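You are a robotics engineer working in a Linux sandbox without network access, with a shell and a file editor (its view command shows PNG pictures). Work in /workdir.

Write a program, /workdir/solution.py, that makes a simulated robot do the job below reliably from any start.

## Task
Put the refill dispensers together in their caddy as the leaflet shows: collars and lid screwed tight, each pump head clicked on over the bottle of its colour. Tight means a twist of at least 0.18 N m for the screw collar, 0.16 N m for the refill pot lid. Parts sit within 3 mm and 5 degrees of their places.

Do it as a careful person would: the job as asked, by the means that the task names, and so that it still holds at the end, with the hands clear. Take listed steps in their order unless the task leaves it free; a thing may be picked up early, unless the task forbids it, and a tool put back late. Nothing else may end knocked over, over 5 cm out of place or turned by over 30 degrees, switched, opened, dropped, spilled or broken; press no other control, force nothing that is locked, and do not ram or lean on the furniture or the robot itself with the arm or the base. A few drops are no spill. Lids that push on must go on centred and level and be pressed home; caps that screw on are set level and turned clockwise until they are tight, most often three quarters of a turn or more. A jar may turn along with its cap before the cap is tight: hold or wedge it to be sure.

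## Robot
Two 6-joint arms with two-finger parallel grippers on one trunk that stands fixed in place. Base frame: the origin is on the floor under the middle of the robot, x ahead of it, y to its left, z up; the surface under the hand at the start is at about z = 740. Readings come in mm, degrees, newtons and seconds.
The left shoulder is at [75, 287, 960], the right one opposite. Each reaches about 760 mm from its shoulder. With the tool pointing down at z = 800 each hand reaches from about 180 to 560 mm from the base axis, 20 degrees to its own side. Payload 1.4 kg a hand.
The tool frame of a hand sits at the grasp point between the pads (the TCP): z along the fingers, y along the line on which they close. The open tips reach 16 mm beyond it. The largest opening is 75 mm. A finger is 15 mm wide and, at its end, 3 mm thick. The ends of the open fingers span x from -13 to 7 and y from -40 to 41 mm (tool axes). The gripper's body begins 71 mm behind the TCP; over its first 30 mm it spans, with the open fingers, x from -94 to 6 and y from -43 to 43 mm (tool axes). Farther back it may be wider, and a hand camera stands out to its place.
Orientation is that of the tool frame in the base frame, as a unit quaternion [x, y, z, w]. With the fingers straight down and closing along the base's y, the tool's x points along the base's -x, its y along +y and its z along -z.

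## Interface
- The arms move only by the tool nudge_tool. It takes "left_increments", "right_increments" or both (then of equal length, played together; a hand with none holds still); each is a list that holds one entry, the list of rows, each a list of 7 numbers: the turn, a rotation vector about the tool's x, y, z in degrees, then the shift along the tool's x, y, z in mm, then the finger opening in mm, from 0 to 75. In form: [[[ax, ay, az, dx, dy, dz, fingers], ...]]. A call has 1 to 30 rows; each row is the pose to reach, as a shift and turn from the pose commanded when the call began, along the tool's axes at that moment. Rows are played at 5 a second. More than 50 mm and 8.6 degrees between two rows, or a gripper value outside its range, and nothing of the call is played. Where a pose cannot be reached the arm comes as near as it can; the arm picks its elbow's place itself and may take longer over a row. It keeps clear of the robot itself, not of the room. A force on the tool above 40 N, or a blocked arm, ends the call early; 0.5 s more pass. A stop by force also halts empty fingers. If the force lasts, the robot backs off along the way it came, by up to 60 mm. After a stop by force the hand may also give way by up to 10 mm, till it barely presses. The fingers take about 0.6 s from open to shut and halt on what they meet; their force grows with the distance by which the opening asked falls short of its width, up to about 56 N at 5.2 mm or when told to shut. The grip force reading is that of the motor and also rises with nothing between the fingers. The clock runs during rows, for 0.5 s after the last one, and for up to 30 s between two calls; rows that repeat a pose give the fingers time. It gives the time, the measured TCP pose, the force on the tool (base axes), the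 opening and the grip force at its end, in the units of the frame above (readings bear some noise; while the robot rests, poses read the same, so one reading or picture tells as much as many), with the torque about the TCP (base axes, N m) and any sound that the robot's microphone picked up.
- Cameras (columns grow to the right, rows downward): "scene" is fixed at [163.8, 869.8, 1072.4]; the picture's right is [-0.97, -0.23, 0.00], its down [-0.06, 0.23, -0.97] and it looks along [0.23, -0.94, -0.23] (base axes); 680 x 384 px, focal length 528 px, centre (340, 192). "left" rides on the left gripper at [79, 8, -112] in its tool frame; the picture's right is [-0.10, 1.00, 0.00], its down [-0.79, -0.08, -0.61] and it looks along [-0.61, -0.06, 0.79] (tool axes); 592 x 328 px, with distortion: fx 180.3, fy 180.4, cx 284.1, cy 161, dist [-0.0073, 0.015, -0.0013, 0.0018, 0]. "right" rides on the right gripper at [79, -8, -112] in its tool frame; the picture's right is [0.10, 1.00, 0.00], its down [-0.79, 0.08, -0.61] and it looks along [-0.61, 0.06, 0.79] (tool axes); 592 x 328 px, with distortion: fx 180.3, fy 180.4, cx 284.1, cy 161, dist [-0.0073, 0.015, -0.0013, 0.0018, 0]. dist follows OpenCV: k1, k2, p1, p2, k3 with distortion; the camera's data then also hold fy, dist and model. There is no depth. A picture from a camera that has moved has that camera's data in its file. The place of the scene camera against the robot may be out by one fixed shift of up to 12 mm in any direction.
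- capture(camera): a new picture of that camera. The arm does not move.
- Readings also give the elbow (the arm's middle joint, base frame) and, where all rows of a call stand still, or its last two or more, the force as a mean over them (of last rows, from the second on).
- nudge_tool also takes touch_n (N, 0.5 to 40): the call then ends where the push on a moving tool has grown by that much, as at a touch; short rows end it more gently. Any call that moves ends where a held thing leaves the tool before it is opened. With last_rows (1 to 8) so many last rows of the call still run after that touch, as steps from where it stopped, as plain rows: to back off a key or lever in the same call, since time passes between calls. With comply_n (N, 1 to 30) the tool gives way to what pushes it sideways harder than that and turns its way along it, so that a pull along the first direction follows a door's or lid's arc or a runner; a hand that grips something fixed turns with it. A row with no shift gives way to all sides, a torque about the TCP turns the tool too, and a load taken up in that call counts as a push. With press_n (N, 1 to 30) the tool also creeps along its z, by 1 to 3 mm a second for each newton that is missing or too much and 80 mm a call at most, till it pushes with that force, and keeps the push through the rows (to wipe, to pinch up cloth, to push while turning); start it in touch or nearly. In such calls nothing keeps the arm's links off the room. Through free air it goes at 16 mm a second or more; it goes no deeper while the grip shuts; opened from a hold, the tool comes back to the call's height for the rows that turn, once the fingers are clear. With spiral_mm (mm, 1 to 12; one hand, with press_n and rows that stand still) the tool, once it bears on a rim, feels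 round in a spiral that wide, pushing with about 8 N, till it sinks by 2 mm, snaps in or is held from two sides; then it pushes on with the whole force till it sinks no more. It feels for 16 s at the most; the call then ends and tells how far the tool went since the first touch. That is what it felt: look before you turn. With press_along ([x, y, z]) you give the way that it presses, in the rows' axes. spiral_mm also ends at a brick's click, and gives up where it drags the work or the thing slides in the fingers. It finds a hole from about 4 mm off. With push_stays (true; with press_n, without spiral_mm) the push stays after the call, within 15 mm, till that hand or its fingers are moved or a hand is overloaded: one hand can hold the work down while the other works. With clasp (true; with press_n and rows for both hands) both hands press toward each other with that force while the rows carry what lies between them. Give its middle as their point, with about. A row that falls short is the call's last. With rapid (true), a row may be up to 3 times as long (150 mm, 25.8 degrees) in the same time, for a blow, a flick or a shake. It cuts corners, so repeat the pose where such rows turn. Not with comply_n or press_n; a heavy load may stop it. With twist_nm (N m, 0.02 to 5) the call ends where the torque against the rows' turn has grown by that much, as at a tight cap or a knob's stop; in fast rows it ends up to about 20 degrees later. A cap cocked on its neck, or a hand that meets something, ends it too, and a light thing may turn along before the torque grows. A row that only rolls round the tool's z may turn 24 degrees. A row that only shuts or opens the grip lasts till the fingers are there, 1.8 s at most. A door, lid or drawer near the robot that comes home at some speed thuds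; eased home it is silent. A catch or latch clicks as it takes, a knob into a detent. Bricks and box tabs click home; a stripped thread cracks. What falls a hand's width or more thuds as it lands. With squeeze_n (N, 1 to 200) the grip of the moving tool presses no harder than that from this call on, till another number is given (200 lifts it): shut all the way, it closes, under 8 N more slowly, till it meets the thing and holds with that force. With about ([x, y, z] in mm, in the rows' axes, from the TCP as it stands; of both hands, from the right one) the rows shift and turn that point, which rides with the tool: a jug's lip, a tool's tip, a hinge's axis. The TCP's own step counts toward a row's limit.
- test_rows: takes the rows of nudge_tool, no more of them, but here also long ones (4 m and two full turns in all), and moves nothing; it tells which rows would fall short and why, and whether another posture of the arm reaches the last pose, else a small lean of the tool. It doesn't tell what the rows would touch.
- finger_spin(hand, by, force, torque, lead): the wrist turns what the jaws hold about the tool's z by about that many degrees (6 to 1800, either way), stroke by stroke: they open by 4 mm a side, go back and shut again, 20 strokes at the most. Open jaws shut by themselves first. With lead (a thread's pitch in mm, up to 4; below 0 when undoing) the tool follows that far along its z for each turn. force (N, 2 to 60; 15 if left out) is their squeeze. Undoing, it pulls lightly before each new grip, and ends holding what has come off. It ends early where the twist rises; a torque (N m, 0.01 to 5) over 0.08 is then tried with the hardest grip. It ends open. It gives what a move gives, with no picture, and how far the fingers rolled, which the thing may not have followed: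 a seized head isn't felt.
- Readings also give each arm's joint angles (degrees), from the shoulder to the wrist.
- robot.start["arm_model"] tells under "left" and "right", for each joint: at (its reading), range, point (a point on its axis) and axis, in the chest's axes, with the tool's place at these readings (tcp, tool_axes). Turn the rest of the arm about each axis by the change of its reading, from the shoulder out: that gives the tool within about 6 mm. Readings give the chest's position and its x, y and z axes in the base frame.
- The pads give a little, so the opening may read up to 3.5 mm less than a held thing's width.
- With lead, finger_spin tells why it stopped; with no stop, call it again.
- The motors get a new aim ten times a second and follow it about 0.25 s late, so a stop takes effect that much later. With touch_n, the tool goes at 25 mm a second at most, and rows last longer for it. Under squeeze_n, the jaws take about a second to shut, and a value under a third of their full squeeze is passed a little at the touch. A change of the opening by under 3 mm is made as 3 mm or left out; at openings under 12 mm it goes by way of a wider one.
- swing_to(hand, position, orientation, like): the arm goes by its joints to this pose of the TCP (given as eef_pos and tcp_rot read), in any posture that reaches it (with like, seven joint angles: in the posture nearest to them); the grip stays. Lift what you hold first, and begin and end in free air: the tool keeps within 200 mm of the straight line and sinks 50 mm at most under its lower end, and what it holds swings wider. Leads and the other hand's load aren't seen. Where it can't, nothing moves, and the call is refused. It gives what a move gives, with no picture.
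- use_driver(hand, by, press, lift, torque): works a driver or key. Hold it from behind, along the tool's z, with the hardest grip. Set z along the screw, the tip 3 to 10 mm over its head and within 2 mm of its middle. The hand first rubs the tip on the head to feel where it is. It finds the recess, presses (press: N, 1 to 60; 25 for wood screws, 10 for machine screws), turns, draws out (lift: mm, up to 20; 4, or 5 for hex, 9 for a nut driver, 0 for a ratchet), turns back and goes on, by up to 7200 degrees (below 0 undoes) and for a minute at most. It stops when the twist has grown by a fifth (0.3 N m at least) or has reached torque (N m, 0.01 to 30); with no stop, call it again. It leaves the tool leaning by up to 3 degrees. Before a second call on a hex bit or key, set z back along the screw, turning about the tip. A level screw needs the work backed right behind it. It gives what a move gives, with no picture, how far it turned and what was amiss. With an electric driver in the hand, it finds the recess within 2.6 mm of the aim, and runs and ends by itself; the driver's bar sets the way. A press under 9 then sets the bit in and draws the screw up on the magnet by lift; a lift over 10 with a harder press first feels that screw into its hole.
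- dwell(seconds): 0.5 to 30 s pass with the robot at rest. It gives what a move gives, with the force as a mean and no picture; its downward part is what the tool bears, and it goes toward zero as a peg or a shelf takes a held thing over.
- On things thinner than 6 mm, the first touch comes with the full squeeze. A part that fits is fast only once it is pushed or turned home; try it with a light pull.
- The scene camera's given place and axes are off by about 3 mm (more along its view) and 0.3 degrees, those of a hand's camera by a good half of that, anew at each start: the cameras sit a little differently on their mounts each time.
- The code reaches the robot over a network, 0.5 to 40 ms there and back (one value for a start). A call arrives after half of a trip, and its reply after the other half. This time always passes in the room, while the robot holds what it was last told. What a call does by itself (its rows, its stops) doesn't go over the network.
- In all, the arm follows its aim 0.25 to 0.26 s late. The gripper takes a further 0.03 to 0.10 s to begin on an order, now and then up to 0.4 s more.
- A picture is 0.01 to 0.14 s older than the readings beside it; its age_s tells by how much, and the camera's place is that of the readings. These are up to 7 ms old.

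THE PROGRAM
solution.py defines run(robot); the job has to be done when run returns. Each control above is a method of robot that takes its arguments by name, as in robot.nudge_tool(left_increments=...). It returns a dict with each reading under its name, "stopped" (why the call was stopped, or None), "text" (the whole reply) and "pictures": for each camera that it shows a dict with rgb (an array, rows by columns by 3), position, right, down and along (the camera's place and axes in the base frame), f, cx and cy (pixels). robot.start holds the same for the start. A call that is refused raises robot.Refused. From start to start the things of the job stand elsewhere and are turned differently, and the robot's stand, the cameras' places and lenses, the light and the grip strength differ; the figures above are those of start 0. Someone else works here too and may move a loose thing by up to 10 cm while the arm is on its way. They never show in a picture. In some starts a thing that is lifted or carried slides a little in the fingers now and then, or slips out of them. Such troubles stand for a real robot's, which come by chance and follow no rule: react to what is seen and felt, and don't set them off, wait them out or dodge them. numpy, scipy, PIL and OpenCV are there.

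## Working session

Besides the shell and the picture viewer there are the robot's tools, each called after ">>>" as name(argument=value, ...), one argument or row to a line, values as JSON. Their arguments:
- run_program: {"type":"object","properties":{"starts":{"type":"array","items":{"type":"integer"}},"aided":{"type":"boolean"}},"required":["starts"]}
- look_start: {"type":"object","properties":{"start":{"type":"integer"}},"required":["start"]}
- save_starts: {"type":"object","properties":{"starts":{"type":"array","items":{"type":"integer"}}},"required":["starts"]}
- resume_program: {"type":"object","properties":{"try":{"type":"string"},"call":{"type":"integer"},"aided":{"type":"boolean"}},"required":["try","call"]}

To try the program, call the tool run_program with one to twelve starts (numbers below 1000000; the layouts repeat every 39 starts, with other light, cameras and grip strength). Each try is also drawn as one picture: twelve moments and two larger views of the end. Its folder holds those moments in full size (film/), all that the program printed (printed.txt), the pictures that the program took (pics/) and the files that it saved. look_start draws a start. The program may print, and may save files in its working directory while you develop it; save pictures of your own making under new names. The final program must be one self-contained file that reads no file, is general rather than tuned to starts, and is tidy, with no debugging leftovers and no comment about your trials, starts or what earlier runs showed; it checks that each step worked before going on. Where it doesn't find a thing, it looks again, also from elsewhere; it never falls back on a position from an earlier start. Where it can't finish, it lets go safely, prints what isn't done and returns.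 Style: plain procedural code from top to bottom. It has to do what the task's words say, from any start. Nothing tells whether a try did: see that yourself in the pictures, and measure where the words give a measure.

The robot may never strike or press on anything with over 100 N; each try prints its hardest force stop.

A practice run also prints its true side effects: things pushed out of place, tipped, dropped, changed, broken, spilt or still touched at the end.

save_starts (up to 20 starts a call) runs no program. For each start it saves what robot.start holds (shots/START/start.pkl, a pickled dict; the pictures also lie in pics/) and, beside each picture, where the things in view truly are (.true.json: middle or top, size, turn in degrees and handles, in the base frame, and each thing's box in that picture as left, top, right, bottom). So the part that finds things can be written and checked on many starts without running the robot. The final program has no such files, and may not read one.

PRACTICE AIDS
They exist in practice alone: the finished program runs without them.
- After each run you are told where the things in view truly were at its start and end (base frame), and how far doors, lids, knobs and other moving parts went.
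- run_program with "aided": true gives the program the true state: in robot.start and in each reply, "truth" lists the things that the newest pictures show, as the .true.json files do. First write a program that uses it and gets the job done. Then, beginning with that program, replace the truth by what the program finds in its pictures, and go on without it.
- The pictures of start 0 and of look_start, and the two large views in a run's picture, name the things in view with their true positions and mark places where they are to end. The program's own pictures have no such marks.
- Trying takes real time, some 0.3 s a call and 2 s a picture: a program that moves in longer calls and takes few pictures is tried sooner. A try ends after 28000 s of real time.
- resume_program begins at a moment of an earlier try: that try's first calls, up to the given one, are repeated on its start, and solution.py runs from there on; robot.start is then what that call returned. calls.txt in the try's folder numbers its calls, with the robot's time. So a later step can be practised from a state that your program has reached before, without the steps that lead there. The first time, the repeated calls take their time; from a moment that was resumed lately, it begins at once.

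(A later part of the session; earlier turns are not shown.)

```bash
cd /workdir && wc -l src/*.py && cat src/75_screwing.py
```

```text
   191 src/10_geometry.py
   170 src/20_shapes.py
   179 src/30_vision.py
    31 src/35_colours.py
   179 src/40_motion.py
   137 src/50_calibration.py
   237 src/55_finding.py
   136 src/60_clear.py
   197 src/62_looking.py
   193 src/65_grips.py
   236 src/70_handling.py
    87 src/75_screwing.py
   250 src/80_job.py
  2223 total
# ---------------------------------------------------------------- screwing

LEAD = 3.0
TIGHT = 0.28  # N m, well above what is asked for and well below what strips a thread


def stroke_range(hand, cap, pitch):
    """The longest run of grip yaws, in the cap's frame, over which the hand can turn it."""
    outward = bearing(cap.T[:3, 3] - shoulder(hand)) - bearing(cap.T[:, 0])
    runs = [[]]
    for yaw in outward + np.arange(-105, 106, 7.5):
        if stance_cost(hand, cap.T @ grip_pose(cap.kind, yaw, pitch), GRIP[cap.kind][0] + 11, 16, stack_at(cap.T)) < 2.5:
            runs[-1].append(yaw)
        else:
            runs.append([])
    run = max(runs, key=len) or [0]
    return run[0], run[-1]


def best_strokes(cap):
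    """The hand and pitch that turn the cap farthest in one stroke, and the yaws at the stroke's ends."""
    options = [(hand, pitch, *stroke_range(hand, cap, pitch)) for hand in SIDE for pitch in (0, 8, 15, 22, 30)]
    hand, pitch, last, first = max(options, key=lambda o: min(o[3] - o[2], 150) - 1.5 * o[1] + 20 * (o[0] == S.working) - 200 * (o[3] - o[2] < 20))
    if first - last < 20:
        raise Mishap("no hand can turn it there")
    return hand, pitch, last, first


def arc(hand, cap, pitch, start, end, step, force=0.0):
    """The joints that take the hand round the cap's axis between two yaws, pushing down with a force."""
    rows = []
    for yaw in np.linspace(start, end, int(abs(end - start) / step) + 2)[1:]:
        grip = grip_pose(cap.kind, yaw, pitch)
        q = joints_at(hand, cap.T @ grip)
        rows.append(q + lead_for(hand, q, -UP * force, inverse(grip)[:3, 3]))
    return rows


def yaw_on(hand, cap, near):
    """The hand's yaw in the cap's frame."""
    return near + wrap(bearing((inverse(cap.T) @ tool(hand))[:, 1]) - 90 - near)


def twist_of(hand):
    """The clockwise twist with which the hand turns, without the joints' friction."""
    return S.reading[hand + "_ft_torque"][2] - 0.04


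def tighten(hand, cap, pitch, yaw, last):
    """Turns on in small steps, pressing down so that the caddy stays; tells whether the cap got tight."""
    firm = 0
    while yaw - 4 > last - 8 and firm < 2:
        rows = arc(hand, cap, pitch, yaw, yaw - 3.6, 1.5, 10.0)
        play(hand, rows + rows[-1:])
        yaw = yaw_on(hand, cap, yaw)
        note("   tighten", round(yaw, 1), round(twist_of(hand), 2), S.reading[hand + "_ft_torque"])
        firm = firm + 1 if twist_of(hand) > TIGHT else 0
    return firm == 2


def screw(cap):
    """Turns a cap that sits on its neck clockwise, stroke by stroke, till it is tight."""
    hand, pitch, last, first = best_strokes(cap)
    note("  strokes", hand, pitch, round(last), round(first))
    size, turn, tight = GRIP[cap.kind][0], 0.0, False
    travel(hand, raised(cap.T @ grip_pose(cap.kind, first, pitch), 30), size + 11)
    sight_pocket(look(hand), cap.seat[0])
    while not tight:
        if turn > 1400:
            raise Mishap("it turns without getting tight")
        settle(hand, cap.T @ grip_pose(cap.kind, first, pitch), 1.0, tries=3)
        shut_on(hand, size, 45)
        rows = arc(hand, cap, pitch, first, last, 7 if turn < 400 else 4, 2.5)
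        stopped = play(hand, rows + rows[-1:], twist_nm=0.15)
        yaw = yaw_on(hand, cap, (first + last) / 2)
        note("  stroke", round(turn + first - yaw), stopped, round(twist_of(hand), 2), difference(tool(hand), cap.T @ grip_pose(cap.kind, yaw, pitch))[:3], width(hand))
        if stopped or twist_of(hand) > 0.15:
            tight = tighten(hand, cap, pitch, yaw, last)
            yaw = yaw_on(hand, cap, yaw)
        turn += first - yaw
        height = max(cap.seat[1] - LEAD * (first - yaw) / 360, HOME[cap.kind])
        cap.T, cap.seat = raised(cap.T, height - cap.seat[1]), (cap.seat[0], height)
        relax(hand)
        set_fingers(hand, size + 11)
        if not tight:
            play(hand, arc(hand, cap, pitch, yaw, first, 8))
    withdraw(hand, 45)
```

```bash
cd /workdir && cat src/80_job.py
```

```text
# ---------------------------------------------------------------- the job

COLOURS = ("green", "blue", "pink", "gold")  # of the jars, pocket by pocket
# Heights of a part's foot over the pocket's floor: where it may catch, where it comes to rest, and where it ends.
CATCH = {"bottle": 22, "pot": 22, "insert": 32, "collar": 95, "lid": 56, "head": 122.5}
REST = {"bottle": 0, "pot": 0, "insert": 14, "collar": 88, "lid": 50, "head": 119}
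HOME = {"bottle": 0, "pot": 0, "insert": 14, "collar": 82, "lid": 45, "head": 114}
# The heights at which it halts on its way down, and the force with which it is felt in.
HOVER = {"bottle": (47, 27), "pot": (47, 27), "insert": (114, 102, 83, 38), "collar": (138, 126, 112),
         "lid": (78, 62), "head": (147, 129)}
FEEL = {"bottle": 4.5, "pot": 4.5, "insert": 2.5, "collar": 3.5, "lid": 3.5, "head": 2.5}
# Where it is tried in turn, along the camera's view and across it.
TRIALS = ((0, 0), (2.5, 0), (-2.5, 0), (0, 2.2), (0, -2.2), (4.5, 0), (-4.5, 0))


def parts_in(pocket):
    return sorted((thing for thing in S.things if thing.seat is not None and thing.seat[0] == pocket), key=lambda part: part.seat[1])


def sight_pocket(view, pocket):
    """Measures where the caddy and the jar in a pocket stand; gives the pose of that jar's foot or of the pocket."""
    seen = refit(S.caddy, [view], standing(S.caddy, 3))
    follow_caddy()
    axis = seat_at(pocket, 0)
    for part in parts_in(pocket):
        if (part.kind in JARS or part.kind in ("lid", "collar") and not seen) and refit(part, [view], standing(part, 1)):
            axis[:2, 3], seen = part.T[:2, 3], seen or part.match > 0.6
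    if not seen:
        raise Mishap("the caddy is not where it was")
    for part in parts_in(pocket):
        part.T = raised(axis, part.seat[1])
    return axis


def height_over(hand, base):
    return held_pose(hand)[2, 3] - base[2, 3]


def bring_over(hand, pocket, turn):
    """Holds a part high over its pocket, and has the caddy looked for where it is not below."""
    thing = S.holding[hand]
    tops = [part.seat[1] + 2 * middle_of(part.kind)[2] for part in S.things if part.seat is not None]
    for _ in range(3):
        high = drawn_in(hand, seat_at(pocket, max(HOVER[thing.kind][0], max(tops, default=0) + 10)) @ turn @ inverse(thing.held))
        if high is None:
            raise Mishap("the caddy is out of reach")
        travel(hand, high)
        if refit(S.caddy, [look(hand)], standing(S.caddy, 4), (6, 4, 3, 2, 2)):
            break
        locate_caddy()


def descend(hand, base):
    """Lowers the held part to just over where it may catch; tells whether nothing has held it up."""
    return all(hold_at(hand, raised(base, height), 1.2) for height in HOVER[S.holding[hand].kind][1:])


def feel_in(hand, base):
    """Lowers the held part, circling where it catches; tells whether it has come to rest in its place."""
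    kind = S.holding[hand].kind
    catch, rest, force = CATCH[kind], REST[kind], FEEL[kind]
    through = catch - min(3.5, (catch - rest) / 2)
    creep(hand, raised(base, catch - 2) @ inverse(S.holding[hand].held), 2)
    bear(hand, raised(base, catch - 2), force - 1.5)
    note("  touch", difference(held_pose(hand), base))
    for radii in ((0.5, 2.5), (2.5, 4.5)):
        bear(hand, raised(base, catch), force, radii, 3)
        note("  wiggle", difference(held_pose(hand), base))
        if height_over(hand, base) < through:
            break
    height = through + 1
    while rest + 1 < height_over(hand, base) < height - 1:
        height = height_over(hand, base)
        bear(hand, pose([*held_pose(hand)[:2, 3], base[2, 3] + max(height - 6, rest)], base[:3, :3]), force - 0.5, (1, 1), 1)
        note("  down", difference(held_pose(hand), base))
    return height_over(hand, base) < min(rest + 6, through)


def press_on(hand, base):
    """Sets the held head on its stem and presses where it sinks; tells whether it has snapped on."""
    touch = raised(base, CATCH["head"] - 2)
    creep(hand, touch @ inverse(S.holding[hand].held), 2)
    bear(hand, touch, 1.5)
    note("  touch", difference(held_pose(hand), base))
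    top = height_over(hand, base)
    bear(hand, touch, FEEL["head"], (0.5, 2.5), 3)
    note("  wiggle", difference(held_pose(hand), base))
    for force in (8, 13, 17, 21):
        bear(hand, pose([*held_pose(hand)[:2, 3], base[2, 3] + REST["head"]], base[:3, :3]), force)
        note("  press", force, difference(held_pose(hand), base), "snap" in S.reading["text"])
        sunk = top - height_over(hand, base)
        if "snap" in S.reading["text"] or force < 20 and sunk > 8.5:
            return True
        if sunk < 0.17 * force:
            break
    return False


def check_seat(thing, pocket, height):
    """Looks, if need be also from elsewhere, whether a part sits at this height in its pocket; gives its turn there."""
    thing.seat = pocket, height
    follow_caddy()
    for angle in (None, 0, 50):
        view = look(S.working) if angle is None else look_at(centre(thing), 170, parts_in(pocket), slant(angle))
        sight_pocket(view, pocket)
        seat = thing.T
        seen = refit(thing, [view], [0.5, 0.5, 3, 1, 1, standing(thing, 2)[5]]) and thing.match > 0.55
        miss, thing.T = difference(thing.T, seat), seat
        note("  seat", seen, miss)
        if seen and abs(miss[2]) < 5:
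            return miss[5]
    thing.seat = None
    raise Mishap("it does not sit in its place")


def place_caddy():
    """Stands the caddy where both hands can work on it."""
    if not S.front_known:
        locate_caddy()
        find_front()
        S.front_known = True
    plan = fetch(S.caddy, caddy_places, False)
    set_down(plan.hand, plan.goal, plan.goal)
    locate_caddy()


def put_in(thing, pocket):
    """Puts a jar into its pocket, an insert into its bottle, a cap on its neck or a head on its stem."""
    kind = thing.kind
    plan = fetch(thing, lambda: [(0, seat_at(pocket, REST[kind]))], True)
    hand = plan.hand
    bring_over(hand, pocket, plan.turn)
    for ahead, aside in TRIALS:
        travel(hand, seat_at(pocket, HOVER[kind][0]) @ plan.turn @ inverse(thing.held))
        base = sight_pocket(check_load(hand), pocket) @ plan.turn
        if descend(hand, base):
            base = sight_pocket(look(hand) if kind == "insert" else check_load(hand), pocket) @ plan.turn
            base = pose(rot_z(bearing(tool(hand)[:, 1]) - 90) @ [ahead, aside, 0]) @ base
            hold_at(hand, raised(base, CATCH[kind] + 3))
            note("  hover", difference(held_pose(hand), base))
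            if press_on(hand, base) if kind == "head" else feel_in(hand, base):
                break
        relax(hand)
        withdraw(hand, HOVER[kind][0] - height_over(hand, base))
    else:
        raise Mishap("it does not go in")
    relax(hand)
    thing.seat = pocket, (HOME if kind == "head" else REST)[kind]
    let_go(hand, 55 if kind == "bottle" else 40)


def set_in(thing, pocket):
    """Puts a part in its place unless it is there already, and checks it; gives its turn against that place."""
    if thing.seat is None:
        put_in(thing, pocket)
    return check_seat(thing, *thing.seat)


def screw_on(cap, pocket):
    set_in(cap, pocket)
    screw(cap)
    check_seat(cap, pocket, HOME[cap.kind])


def click_on(head, pocket):
    """Clicks a head on and turns it till its nozzle points to the caddy's front."""
    for _ in range(4):
        askew = set_in(head, pocket)
        if abs(askew) < 2.5:
            return
        options = stances(head, [(0, head.T)], True, True)
        if not options:
            break
        hand, grip = min(options, key=lambda option: options[option][0] + 2 * (option[0] != S.working))
        as_it_is = turned(head.T @ grip_pose("head", *grip), head.T[:3, 3], askew * UP)
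        travel(hand, raised(as_it_is, 25), 30)
        settle(hand, as_it_is, 0.8)
        shut_on(hand, GRIP["head"][0], 15)
        creep(hand, turned(tool(hand), head.T[:3, 3], -askew * UP))
        relax(hand)
        set_fingers(hand, 30)
        withdraw(hand, 40)
    raise Mishap("its nozzle does not point to the front")


def next_of(kind, colour=None):
    """A part of this kind that is not yet in the caddy; one whose place is known comes first."""
    loose = [thing for thing in S.things if thing.kind == kind and colour in (None, thing.colour) and thing.seat is None]
    return min(loose, key=lambda thing: np.inf if thing.T is None else thing.T[0, 3])


def look_round():
    """Calibrates the arms and finds the furniture and the parts."""
    views, T = learn_the_arms()
    learn_wood(views)
    S.caddy = new_thing("caddy", T)
    find_furniture(views)
    for T in rack_places():
        new_thing("insert", T, "white")
    kinds = ["bottle"] * 3 + ["pot"] + ["collar"] * 3 + ["lid"] + ["head"] * 3
    find_all([new_thing(kind, None, colour) for kind, colour in zip(kinds, COLOURS + ("gold",) * 4 + COLOURS[:3])], views)


def stand_back():
    """Lets go of what a hand still holds, as low over the table as it can, and parks the hands."""
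    for hand in SIDE:
        thing = S.holding[hand]
        if thing is not None:
            thing.T = held_pose(hand)
            for _, T in free_places(thing, thing.T[:3, :3], room_map(thing), 1):
                set_down(hand, T, T)
    if S.working is not None:
        travel(S.working, parking_pose(S.working))


def achieve(what, step, *arguments):
    """Tries a step till it has worked, getting clear and going about it differently after each mishap; tells whether it has."""
    note("STEP", what)
    S.failed = []
    for S.attempt in range(8):
        try:
            S.visited = []
            if S.attempt and S.front_known:
                locate_caddy()
            step(*arguments)
            return True
        except Mishap as mishap:
            print(f"{what}: {mishap}")
        S.failed += S.visited
        if not any(recover() for _ in range(3)):
            break
    return False


def run(robot):
    begin(robot)
    jars = (("pot", 3), ("bottle", 0), ("bottle", 1), ("bottle", 2))
    steps = [(f"the {COLOURS[pocket]} {kind} into its pocket", set_in, kind, COLOURS[pocket], pocket) for kind, pocket in jars]
    steps += [(f"an insert into the {COLOURS[pocket]} bottle", set_in, "insert", None, pocket) for pocket in range(3)]
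    steps += [(f"a collar on the {COLOURS[pocket]} bottle", screw_on, "collar", None, pocket) for pocket in range(3)]
    steps += [(f"the {COLOURS[pocket]} head on its bottle", click_on, "head", COLOURS[pocket], pocket) for pocket in range(3)]
    steps += [("the lid on the pot", screw_on, "lid", None, 3)]
    left = [what for what, *_ in steps]
    if achieve("looking round", look_round) and achieve("the caddy to a handy place", place_caddy):
        for what, step, kind, colour, pocket in steps:
            if not achieve(what, step, next_of(kind, colour), pocket):
                break
            left.remove(what)
    achieve("the hands clear", stand_back)
    print("Not done: " + "; ".join(left) if left else "All done.")
```

```bash
cd /workdir && cat src/40_motion.py; ls runs | tail -15; grep -n "STEP the lid" -A60 runs/039_start38/full.txt | cut -c1-200 | head -90
```

```text
# ---------------------------------------------------------------- moving

def read_pose(reply, hand):
    return pose(reply[hand + "_eef_pos"], Rotation.from_quat(reply[hand + "_tcp_rot"]).as_matrix())


def take(reply):
    """Keeps a reply's readings, and follows on which side of its backlash each joint lies."""
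    S.reading = reply
    for hand in SIDE:
        q = np.delete(reply[hand + "_joint angles"], 2)
        J = jacobian(hand, q)
        weighted = J.T * [0.15, 0.15, 0.15, 0.6, 0.6, 0.6]
        q = q + np.linalg.solve(weighted @ J + np.eye(6), weighted @ difference(read_pose(reply, hand), forward(hand, q)))
        S.slack[hand] = np.clip(S.slack[hand] - (q - S.q.get(hand, q)), -BACKLASH, BACKLASH)
        S.q[hand] = q
    return reply


def call(control, **arguments):
    try:
        return take(getattr(S.robot, control)(**arguments))
    except S.robot.Refused as refusal:
        raise Mishap(f"the robot has refused: {refusal}") from None


def tool(hand):
    return tool_at(hand, S.q[hand] + S.slack[hand])


def aim(hand):
    return tool_at(hand, S.aim[hand])


def width(hand):
    return S.reading[hand + "_width"]


def filled(hand, joints, shift=46.0, turn=8.2):
    """The joints from the aim on, with rows put in where a step is longer than this."""
    rows = [S.aim[hand]]
    for q in joints:
        step = difference(forward(hand, q), forward(hand, rows[-1]))
        count = int(max(np.linalg.norm(step[:3]) / shift, np.linalg.norm(step[3:]) / turn)) + 1
        rows += list(np.linspace(rows[-1], q, count + 1)[1:])
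    return rows[1:]


def aim_here(hand):
    """Sets the robot's command, which is not known exactly after a call that ended early, to where the arm is."""
    S.aim[hand] = S.q[hand]
    T = forward(hand, S.aim[hand])
    call("swing_to", hand=hand, position=T[:3, 3].tolist(), orientation=Rotation.from_matrix(T[:3, :3]).as_quat().tolist(),
         like=S.reading[hand + "_joint angles"])
    note("  aim here", difference(forward(hand, S.q[hand]), T), width(hand))


def play(hand, joints, opening=None, wait=0, **options):
    """Runs the arm through a list of joint readings; tells whether a twist that was asked for stopped it.

    The fingers go to their opening after so many rows as wait says.
    """
    joints, before = filled(hand, joints), S.opening[hand]
    S.opening[hand] = before if opening is None else float(opening)
    openings = [before] * wait + [S.opening[hand]] * len(joints)
    for first in range(0, len(joints), 30):
        back = inverse(forward(hand, S.aim[hand]))
        steps = [back @ forward(hand, q) for q in joints[first:first + 30]]
        rows = [[*rot_vector(D[:3, :3]).tolist(), *D[:3, 3].tolist(), fingers] for D, fingers in zip(steps, openings[first:])]
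        reply = call("nudge_tool", **{hand + "_increments": [rows]}, **options)
        S.aim[hand] = joints[first:first + 30][-1]
        if reply["stopped"] or "out of reach" in reply["text"]:
            aim_here(hand)
            if not reply["stopped"]:
                raise Mishap("the arm has fallen short")
        if S.holding[hand] and width(hand) < 3:
            raise Mishap("it has slipped out of the fingers")
        if reply["stopped"] and "twist_nm" not in options:
            raise Mishap("the arm has been stopped")
        if reply["stopped"]:
            return True
    return False


def check_way(hand):
    """Makes sure that the hand, which should have moved through free air, is not held up."""
    lag = difference(forward(hand, S.q[hand]), forward(hand, S.aim[hand] - S.load[hand]))[:3]
    if np.linalg.norm(lag) > 10 and np.linalg.norm(S.reading[hand + "_wrist_force"]) > 7.5:
        raise Mishap("something is in the way")


def eased(count):
    """Shares of a way that begins and ends gently."""
    t = np.arange(1, count + 1) / count
    return t - 0.7 * np.sin(2 * np.pi * t) / (2 * np.pi)


def straight(hand, A, B, pace=30.0):
    """The joints along a straight way at up to pace mm a row, or None where it leaves the reach."""
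    step = difference(B, A)
    count = int(np.ceil(1.7 * max(np.linalg.norm(step[:3]) / pace, np.linalg.norm(step[3:]) / 7.0, 0.1)))
    joints = [joints_at(hand, moved(A, share * step)) for share in eased(count)]
    return joints if min(map(joint_room, joints)) > np.clip(joint_room(joints_at(hand, A)) - 0.5, -1.8, 0) else None


def sweep(hand, a, b):
    """The joints from a to b, each turning evenly."""
    poses = [forward(hand, a + share * (b - a)) for share in np.linspace(0, 1, 7)]
    steps = np.array([difference(B, A) for A, B in zip(poses, poses[1:])])
    rows = max(np.linalg.norm(steps[:, :3], axis=1).max() / 44, np.linalg.norm(steps[:, 3:], axis=1).max() / 8, 0.1)
    return [a + share * (b - a) for share in eased(int(np.ceil(1.7 * 6 * rows)))]


def go(hand, T, opening=None, pace=30.0, **options):
    joints = straight(hand, aim(hand), T, pace)
    if joints is None:
        raise Mishap("a pose is out of reach")
    return play(hand, joints + joints[-1:], opening, **options)


def set_fingers(hand, opening, **options):
    return play(hand, [S.aim[hand]] * 2, opening, **options)


def look(hand):
    lens = S.robot.capture(camera=hand)["pictures"][hand]
    for holder, thing in S.holding.items():
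        if thing is not None:
            thing.T = tool(holder) @ thing.held
    return make_view(hand, lens, S.q[hand] + S.slack[hand], width(hand))


def begin(robot):
    S.robot, S.q, S.wood, S.things, S.working, S.front_known = robot, {}, {}, [], None, False
    S.visited, S.failed = [], []  # the poses that this attempt at a step has gone to, and those of its failed attempts
    S.slack = {hand: np.zeros(6) for hand in SIDE}
    S.load = {hand: np.zeros(6) for hand in SIDE}
    S.zero = {hand: np.zeros(6) for hand in SIDE}
    S.stand = {hand: np.eye(4) for hand in SIDE}
    S.flange = {hand: np.eye(4) for hand in SIDE}
    S.holding = {hand: None for hand in SIDE}
    take(robot.start)
    S.aim = dict(S.q)
    S.opening = {hand: 75.0 for hand in SIDE}


def lead_for(hand, q, force, point):
    """By how many degrees the aim has to lead the soft joints for a force at a point of the tool."""
    J = jacobian(hand, q + S.zero[hand], apply(forward(hand, q + S.zero[hand]), point))
    return np.degrees(J[:3].T @ force) / 1000 / STIFFNESS


def creep(hand, T, pace=4.0, bias=0.0):
    """A slow straight move from where the tool is, with friction and load made up for."""
    way = straight(hand, tool(hand), T, pace)
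    if way is None:
        raise Mishap("a pose is out of reach")
    extra = (FRICTION + BACKLASH) * np.tanh((way[-1] - S.q[hand] - S.slack[hand]) / 0.12) + S.load[hand] + bias
    play(hand, [q + extra for q in way + way[-1:]])
    check_way(hand)


def settle(hand, T, tolerance=0.7, point=np.zeros(3), tries=7):
    """Creeps till a point that rides with the tool lies where pose T puts it, asking less with each try; gives the miss."""
    bias, before = np.zeros(6), 0.0
    for attempt in range(tries + 1):
        miss = np.linalg.norm((apply(tool(hand), point) - apply(T, point)) * [1, 1, 0.5])
        if miss < tolerance + 0.3 * max(attempt - 2, 0) or attempt == tries or attempt > 3 and min(miss, before) > 3:
            return miss
        creep(hand, T, bias=bias)
        bias, before = np.clip(bias + 0.6 * (joints_at(hand, T) - S.q[hand] - S.slack[hand]), -0.5, 0.5), miss


def shift(hand, vector, pace=30.0, **options):
    """Moves the aim, and with it the tool, by a vector."""
    T = aim(hand)
    return go(hand, pose(T[:3, 3] + vector, T[:3, :3]), pace=pace, **options)


038_start31
038_start50
038_start57
039_start28
039_start32
039_start33
039_start34
039_start35
039_start36
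039_start37
039_start38
039_start58
039_start68
039_start89
039_start96
454:[650] STEP the lid on the pot
455-[654]   find lid gold [(0.91, 0.88, [362.0, 264.0], 0), (0.44, 0.88, [363.0, 264.0], 180)]
456-[654]  plan lid gold [361.53 263.98 756.  ] 0 34 184 24 [((1.0), 'left', (330, (-7.5), 0), (300, (-7.5), 0), ([316.  , 120.78, 798.43]), 0)]
457-[656]   refit lid 53 0.94 -0.006 [-1.03 -0.52 -0.01  0.01  0.    0.  ]
458-[656]   refit lid 52 0.96 -0.006 [-0.02  0.03 -0.01  0.01 -0.    0.  ]
459-[658]   refit lid 53 0.91 -0.012 [-0.09 -0.3  -0.02  0.01 -0.    0.  ]
460-[658]   refit lid 105 0.91 -0.009 [ 0.05  0.16 -0.05  0.02 -0.    0.  ]
461-[661]   refit lid 27 0.97 -0.004 [-0.38  1.67 -0.    0.   -0.   -0.  ]
462-[661]   shut 42.9 [-0.32  1.68  0.17  0.03  0.1  -0.03]
463-[663]   load lid 27 1.0 -0.002 [ 0.07 -0.03  0.03  0.01 -0.02 -0.01] 42.9
464-[665]   refit caddy 307 0.77 0.001 [-1.58 -0.33  0.04  0.05  0.07  0.24]
465-[667]   load lid 27 0.92 -0.004 [-0.11  0.11 -0.02 -0.01  0.01  0.01] 42.9
466-[667]   refit caddy 223 0.87 -0.003 [ 0.38 -0.41 -0.33  0.04  0.02 -0.17]
467-[667]   refit pot 41 0.95 0.004 [-0.21 -0.47 -0.    0.   -0.01 -0.31]
468-[669]   load lid 27 0.95 -0.006 [ 0.02  0.02  0.01 -0.   -0.   -0.  ] 42.9
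469-[669]   refit caddy 212 0.87 -0.003 [-0.13  0.42 -0.35  0.04  0.03  0.09]
470-[669]   refit pot 37 0.92 0.009 [ 0.03 -0.63  0.01  0.01 -0.   -0.31]
471-[671]   hover [ 0.   -0.47 59.47 -0.11 -0.01 -0.15]
472-[673]   touch [-0.15  0.41 53.43  0.24  0.1  -0.11]
473-[674]   wiggle [ 0.9   0.61 50.44  0.39 -0.09 -0.  ]
474-[678]   refit caddy 232 0.81 -0.0 [-0.49 -0.29 -0.02  0.02  0.03 -0.1 ]
475-[678]   refit pot 30 0.97 0.007 [-0.08 -0.3   0.01  0.    0.   -0.25]
476-[678]   refit lid 52 0.89 -0.008 [ 0.31 -0.1   2.16  0.75  0.21  0.  ]
477-[678]   seat True [ 0.31 -0.1   2.16  0.75  0.21  0.  ]
478-[678]   strokes right 8 -53 52
479-[682]   refit caddy 196 0.76 -0.002 [ 1.19  0.95 -0.2   0.11  0.01 -0.51]
480-[682]   refit pot 49 0.68 0.007 [-0.24  0.03  0.03 -0.   -0.01  0.72]
481-[687]   stroke 104 False 0.06 [-1.67 -0.29  0.32] 42.9
482-[693]   stroke 208 False 0.02 [-1.85 -0.3  -0.91] 42.5
483-[699]   stroke 312 False 0.06 [-1.75 -0.29 -0.42] 42.5
484-[706]   aim here [-0.28  0.12 -0.33 -0.03  0.02 -0.04] 42.9
485-[706]   stroke 331 True -0.02 [-0.62 -1.4  -1.92] 42.9
486-[707]    tighten 31.1 0.08 [0.21, -0.13, 0.12]
487-[708]    tighten 28.7 0.16 [0.19, -0.18, 0.2]
488-[709]    tighten 26.3 0.14 [0.14, -0.18, 0.18]
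489-[710]    tighten 24.1 0.1 [0.23, -0.2, 0.14]
490-[711]    tighten 22.1 0.09 [0.18, -0.22, 0.13]
491-[712]    tighten 19.9 0.11 [0.17, -0.23, 0.15]
492-[713]    tighten 17.8 0.15 [0.06, -0.09, 0.19]
493-[714]    tighten 15.6 0.1 [0.01, -0.09, 0.14]
494-[715]    tighten 13.3 0.12 [-0.03, -0.08, 0.16]
495-[716]    tighten 11.0 0.09 [0.05, -0.17, 0.13]
496-[717]    tighten 8.3 0.0 [0.09, -0.16, 0.04]
497-[718]    tighten 5.4 0.08 [0.03, -0.04, 0.12]
498-[719]    tighten 2.6 -0.02 [0.1, -0.19, 0.02]
499-[720]    tighten -0.2 0.13 [-0.01, -0.02, 0.17]
500-[721]    tighten -2.7 0.02 [0.04, -0.12, 0.06]
501-[722]    tighten -5.6 0.05 [0.13, -0.1, 0.09]
502-[723]    tighten -8.4 0.06 [-0.07, -0.13, 0.1]
503-[724]    tighten -10.9 0.07 [-0.13, -0.11, 0.11]
504-[725]    tighten -12.6 0.21 [-0.1, -0.1, 0.25]
505-[726]    tighten -14.0 0.16 [-0.12, -0.08, 0.2]
506-[727]    tighten -15.7 0.16 [-0.09, -0.12, 0.2]
507-[728]    tighten -17.7 0.15 [0.11, -0.2, 0.19]
508-[729]    tighten -19.1 0.23 [0.08, -0.19, 0.27]
509-[730]    tighten -20.0 0.27 [-0.01, -0.08, 0.31]
510-[731]    tighten -20.6 0.32 [-0.09, -0.14, 0.36]
511-[732]    tighten -21.3 0.38 [-0.01, -0.16, 0.42]
512-[736]   refit caddy 43 0.69 -0.0 [-0.23 -0.31 -0.02 -0.01 -0.05  0.91]
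513-[736]   refit pot 12 0.91 0.007 [-0.51 -0.51 -0.02  0.   -0.   -0.05]
514-[736]   refit lid 40 0.89 0.028 [ 0.37 -0.25  1.43  0.06  0.21  0.  ]
```

```bash
cd /workdir && grep -n "STEP the lid" -A60 runs/039_start28/full.txt | cut -c1-200 | head -70; cat dev/calls.py | head -30
```

```text
488:[740] STEP the lid on the pot
489-[743]   find lid gold [(0.91, 0.91, [397.0, 238.0], 0), (0.37, 0.91, [398.0, 237.0], 180)]
490-[743]  plan lid gold [396.93 237.78 756.  ] 0 23 177 24 [((1.5), 'left', (285, (-15.0), 0), (300, (-15.0), 0), ([314.66, 119.74, 798.77]), 0)]
491-[745]   refit lid 50 0.88 0.006 [-1.99  0.73  0.01 -0.    0.   -0.  ]
492-[745]   refit lid 50 0.88 0.006 [-0.    0.    0.01 -0.    0.   -0.  ]
493-[747]   refit lid 51 0.69 -0.009 [ 0.01  0.15 -0.01 -0.    0.01 -0.  ]
494-[747]   refit lid 101 0.74 -0.001 [ 0.05 -0.17 -0.01 -0.    0.01 -0.  ]
495-[753]   refit lid 26 0.81 -0.018 [ 0.69  1.28 -0.02  0.   -0.   -0.  ]
496-[753]   shut 43.0 [ 2.47  1.33  3.69 -0.03  0.41  0.19]
497-[755]   load lid 27 0.8 -0.009 [-0.15 -0.11 -0.    0.   -0.01  0.01] 43.0
498-[757]   refit caddy 228 0.78 -0.001 [-0.78 -0.4  -0.08 -0.02 -0.06  0.16]
499-[759]   load lid 26 0.95 0.001 [-0.07  0.3   0.02  0.02 -0.04 -0.02] 43.0
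500-[759]   refit caddy 146 0.74 -0.002 [ 0.12  0.95 -0.18 -0.04 -0.01  0.08]
501-[759]   refit pot 12 1.0 -0.0 [ 0.23 -0.47  0.    0.    0.   -0.03]
502-[762]   load lid 26 0.9 0.003 [-0.06  0.06 -0.01 -0.   -0.01 -0.  ] 43.0
503-[762]   refit caddy 141 0.75 -0.002 [-0.03  0.26 -0.26 -0.04 -0.05 -0.15]
504-[762]   refit pot 11 1.0 0.001 [ 0.03 -0.44 -0.    0.    0.    0.05]
505-[764]   hover [ 0.18 -0.39 59.71 -0.03  0.    0.02]
506-[766]   touch [ 1.7  -0.84 54.92 -0.18 -0.44 -0.01]
507-[767]   wiggle [ 0.38  0.01 51.48  0.06 -0.21  0.1 ]
508-[768]   down [ 0.7  -0.13 49.19  0.06 -0.24  0.18]
509-[772]   refit caddy 155 0.71 0.001 [-0.31 -0.03  0.08 -0.03 -0.01  0.14]
510-[772]   refit pot 6 1.0 -0.003 [ 0.51 -0.29  0.    0.    0.   -0.04]
511-[772]   refit lid 53 0.85 0.006 [ 0.19 -0.68  0.08  0.95 -0.04  0.  ]
512-[772]   seat True [ 0.19 -0.68  0.08  0.95 -0.04  0.  ]
513-[772]   strokes right 8 -53 52
514-[776]   refit caddy 194 0.39 0.001 [ 0.53 -0.85  0.15  0.04  0.    1.15]
515-[776]   refit pot 53 0.46 0.004 [ 1.22 -0.12 -0.04 -0.    0.01  1.18]
516-[776]   refit lid 53 0.7 -0.006 [ 3.18 -1.5  -0.21  0.   -0.   -0.  ]
517-[779]   stroke 104 False 0.0 [-2.83 -0.07 -1.97] 42.8
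518-[785]   stroke 209 False -0.03 [-2.64 -0.82 -0.9 ] 43.0
519-[791]   stroke 313 False 0.01 [-3.05 -1.42 -0.85] 42.8
520-[797]   stroke 417 False 0.11 [-1.39 -0.29  0.17] 43.0
521-[806]   aim here [-0.18  0.09 -0.    0.    0.01  0.01] 42.6
522-[806]   stroke 477 True -0.01 [-1.65 -1.3  -3.01] 42.6
523-[807]    tighten -11.1 0.07 [0.08, 0.14, 0.11]
524-[808]    tighten -13.4 0.07 [0.02, 0.12, 0.11]
525-[809]    tighten -15.5 0.16 [0.08, 0.15, 0.2]
526-[810]    tighten -17.2 0.19 [0.06, 0.15, 0.23]
527-[811]    tighten -19.1 0.16 [0.07, 0.16, 0.2]
528-[812]    tighten -20.7 0.2 [0.14, 0.2, 0.24]
529-[813]    tighten -22.2 0.24 [0.07, 0.17, 0.28]
530-[814]    tighten -23.8 0.22 [0.02, 0.21, 0.26]
531-[815]    tighten -25.2 0.26 [0.14, 0.12, 0.3]
532-[816]    tighten -26.5 0.22 [0.04, 0.15, 0.26]
533-[817]    tighten -27.9 0.27 [0.09, 0.22, 0.31]
534-[818]    tighten -29.0 0.28 [0.24, 0.12, 0.32]
535-[819]    tighten -30.3 0.27 [0.26, 0.09, 0.31]
536-[820]    tighten -31.0 0.37 [0.32, 0.07, 0.41]
537-[821]    tighten -31.6 0.39 [0.2, 0.11, 0.43]
538-[825]   refit caddy 83 0.54 0.001 [-1.01 -1.44  0.1  -0.01 -0.05 -1.72]
539-[825]   refit pot 16 0.52 -0.007 [ 1.06  0.76  0.04 -0.01  0.01  0.5 ]
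540-[825]   refit lid 42 0.81 0.021 [ 1.58 -0.27  0.06  0.    0.    0.  ]
541-[825]   refit lid 39 0.82 0.023 [ 0.   -0.16  0.17  0.13  0.15  0.  ]
542-[825]   seat True [ 0.   -0.16  0.17  0.13  0.15  0.  ]
543-[825] == checkpoint 825 the hands clear 147
544-[825] STEP the hands clear
545-[826] All done.
"""calls.py run first last [-q] [-c names]: readings of the calls"""
import sys,pickle,numpy as np
np.set_printoptions(precision=1,suppress=True,linewidth=200)
D=pickle.load(open(f'/workdir/runs/{sys.argv[1]}/log.pkl','rb'))
for l in D['log'][int(sys.argv[2])-1:int(sys.argv[3])]:
    if l['call']=='capture':
        if '-c' in sys.argv: print(l['n'],'capture',[(t['name'][-8:],t['centre'],t['yaw'],t['tilt']) for t in l.get('truth') or [] if any(k in t['name'] for k in sys.argv[sys.argv.index('-c')+1].split(','))])
        continue
    if l['call']=='nudge_tool': h=[k for k in l['args'] if 'incr' in k][0].split('_')[0]; r=np.array(l['args'][h+'_increments'][0])
    else: h=l['args'].get('hand','right'); r=[l['call']]
    print(l['n'],h[0],len(r),r[-1],'|',np.array(l[h+'_eef_pos']),np.array(l[h+'_wrist_force']),l[h+'_width'],np.delete(l[h+'_joint angles'],2).round() if '-q' in sys.argv else '',[x[:230] for x in l['text'].split('\n') if not x.startswith(('time','left_','right_','chest')) and 'allow a turn' not in x] or '')
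```

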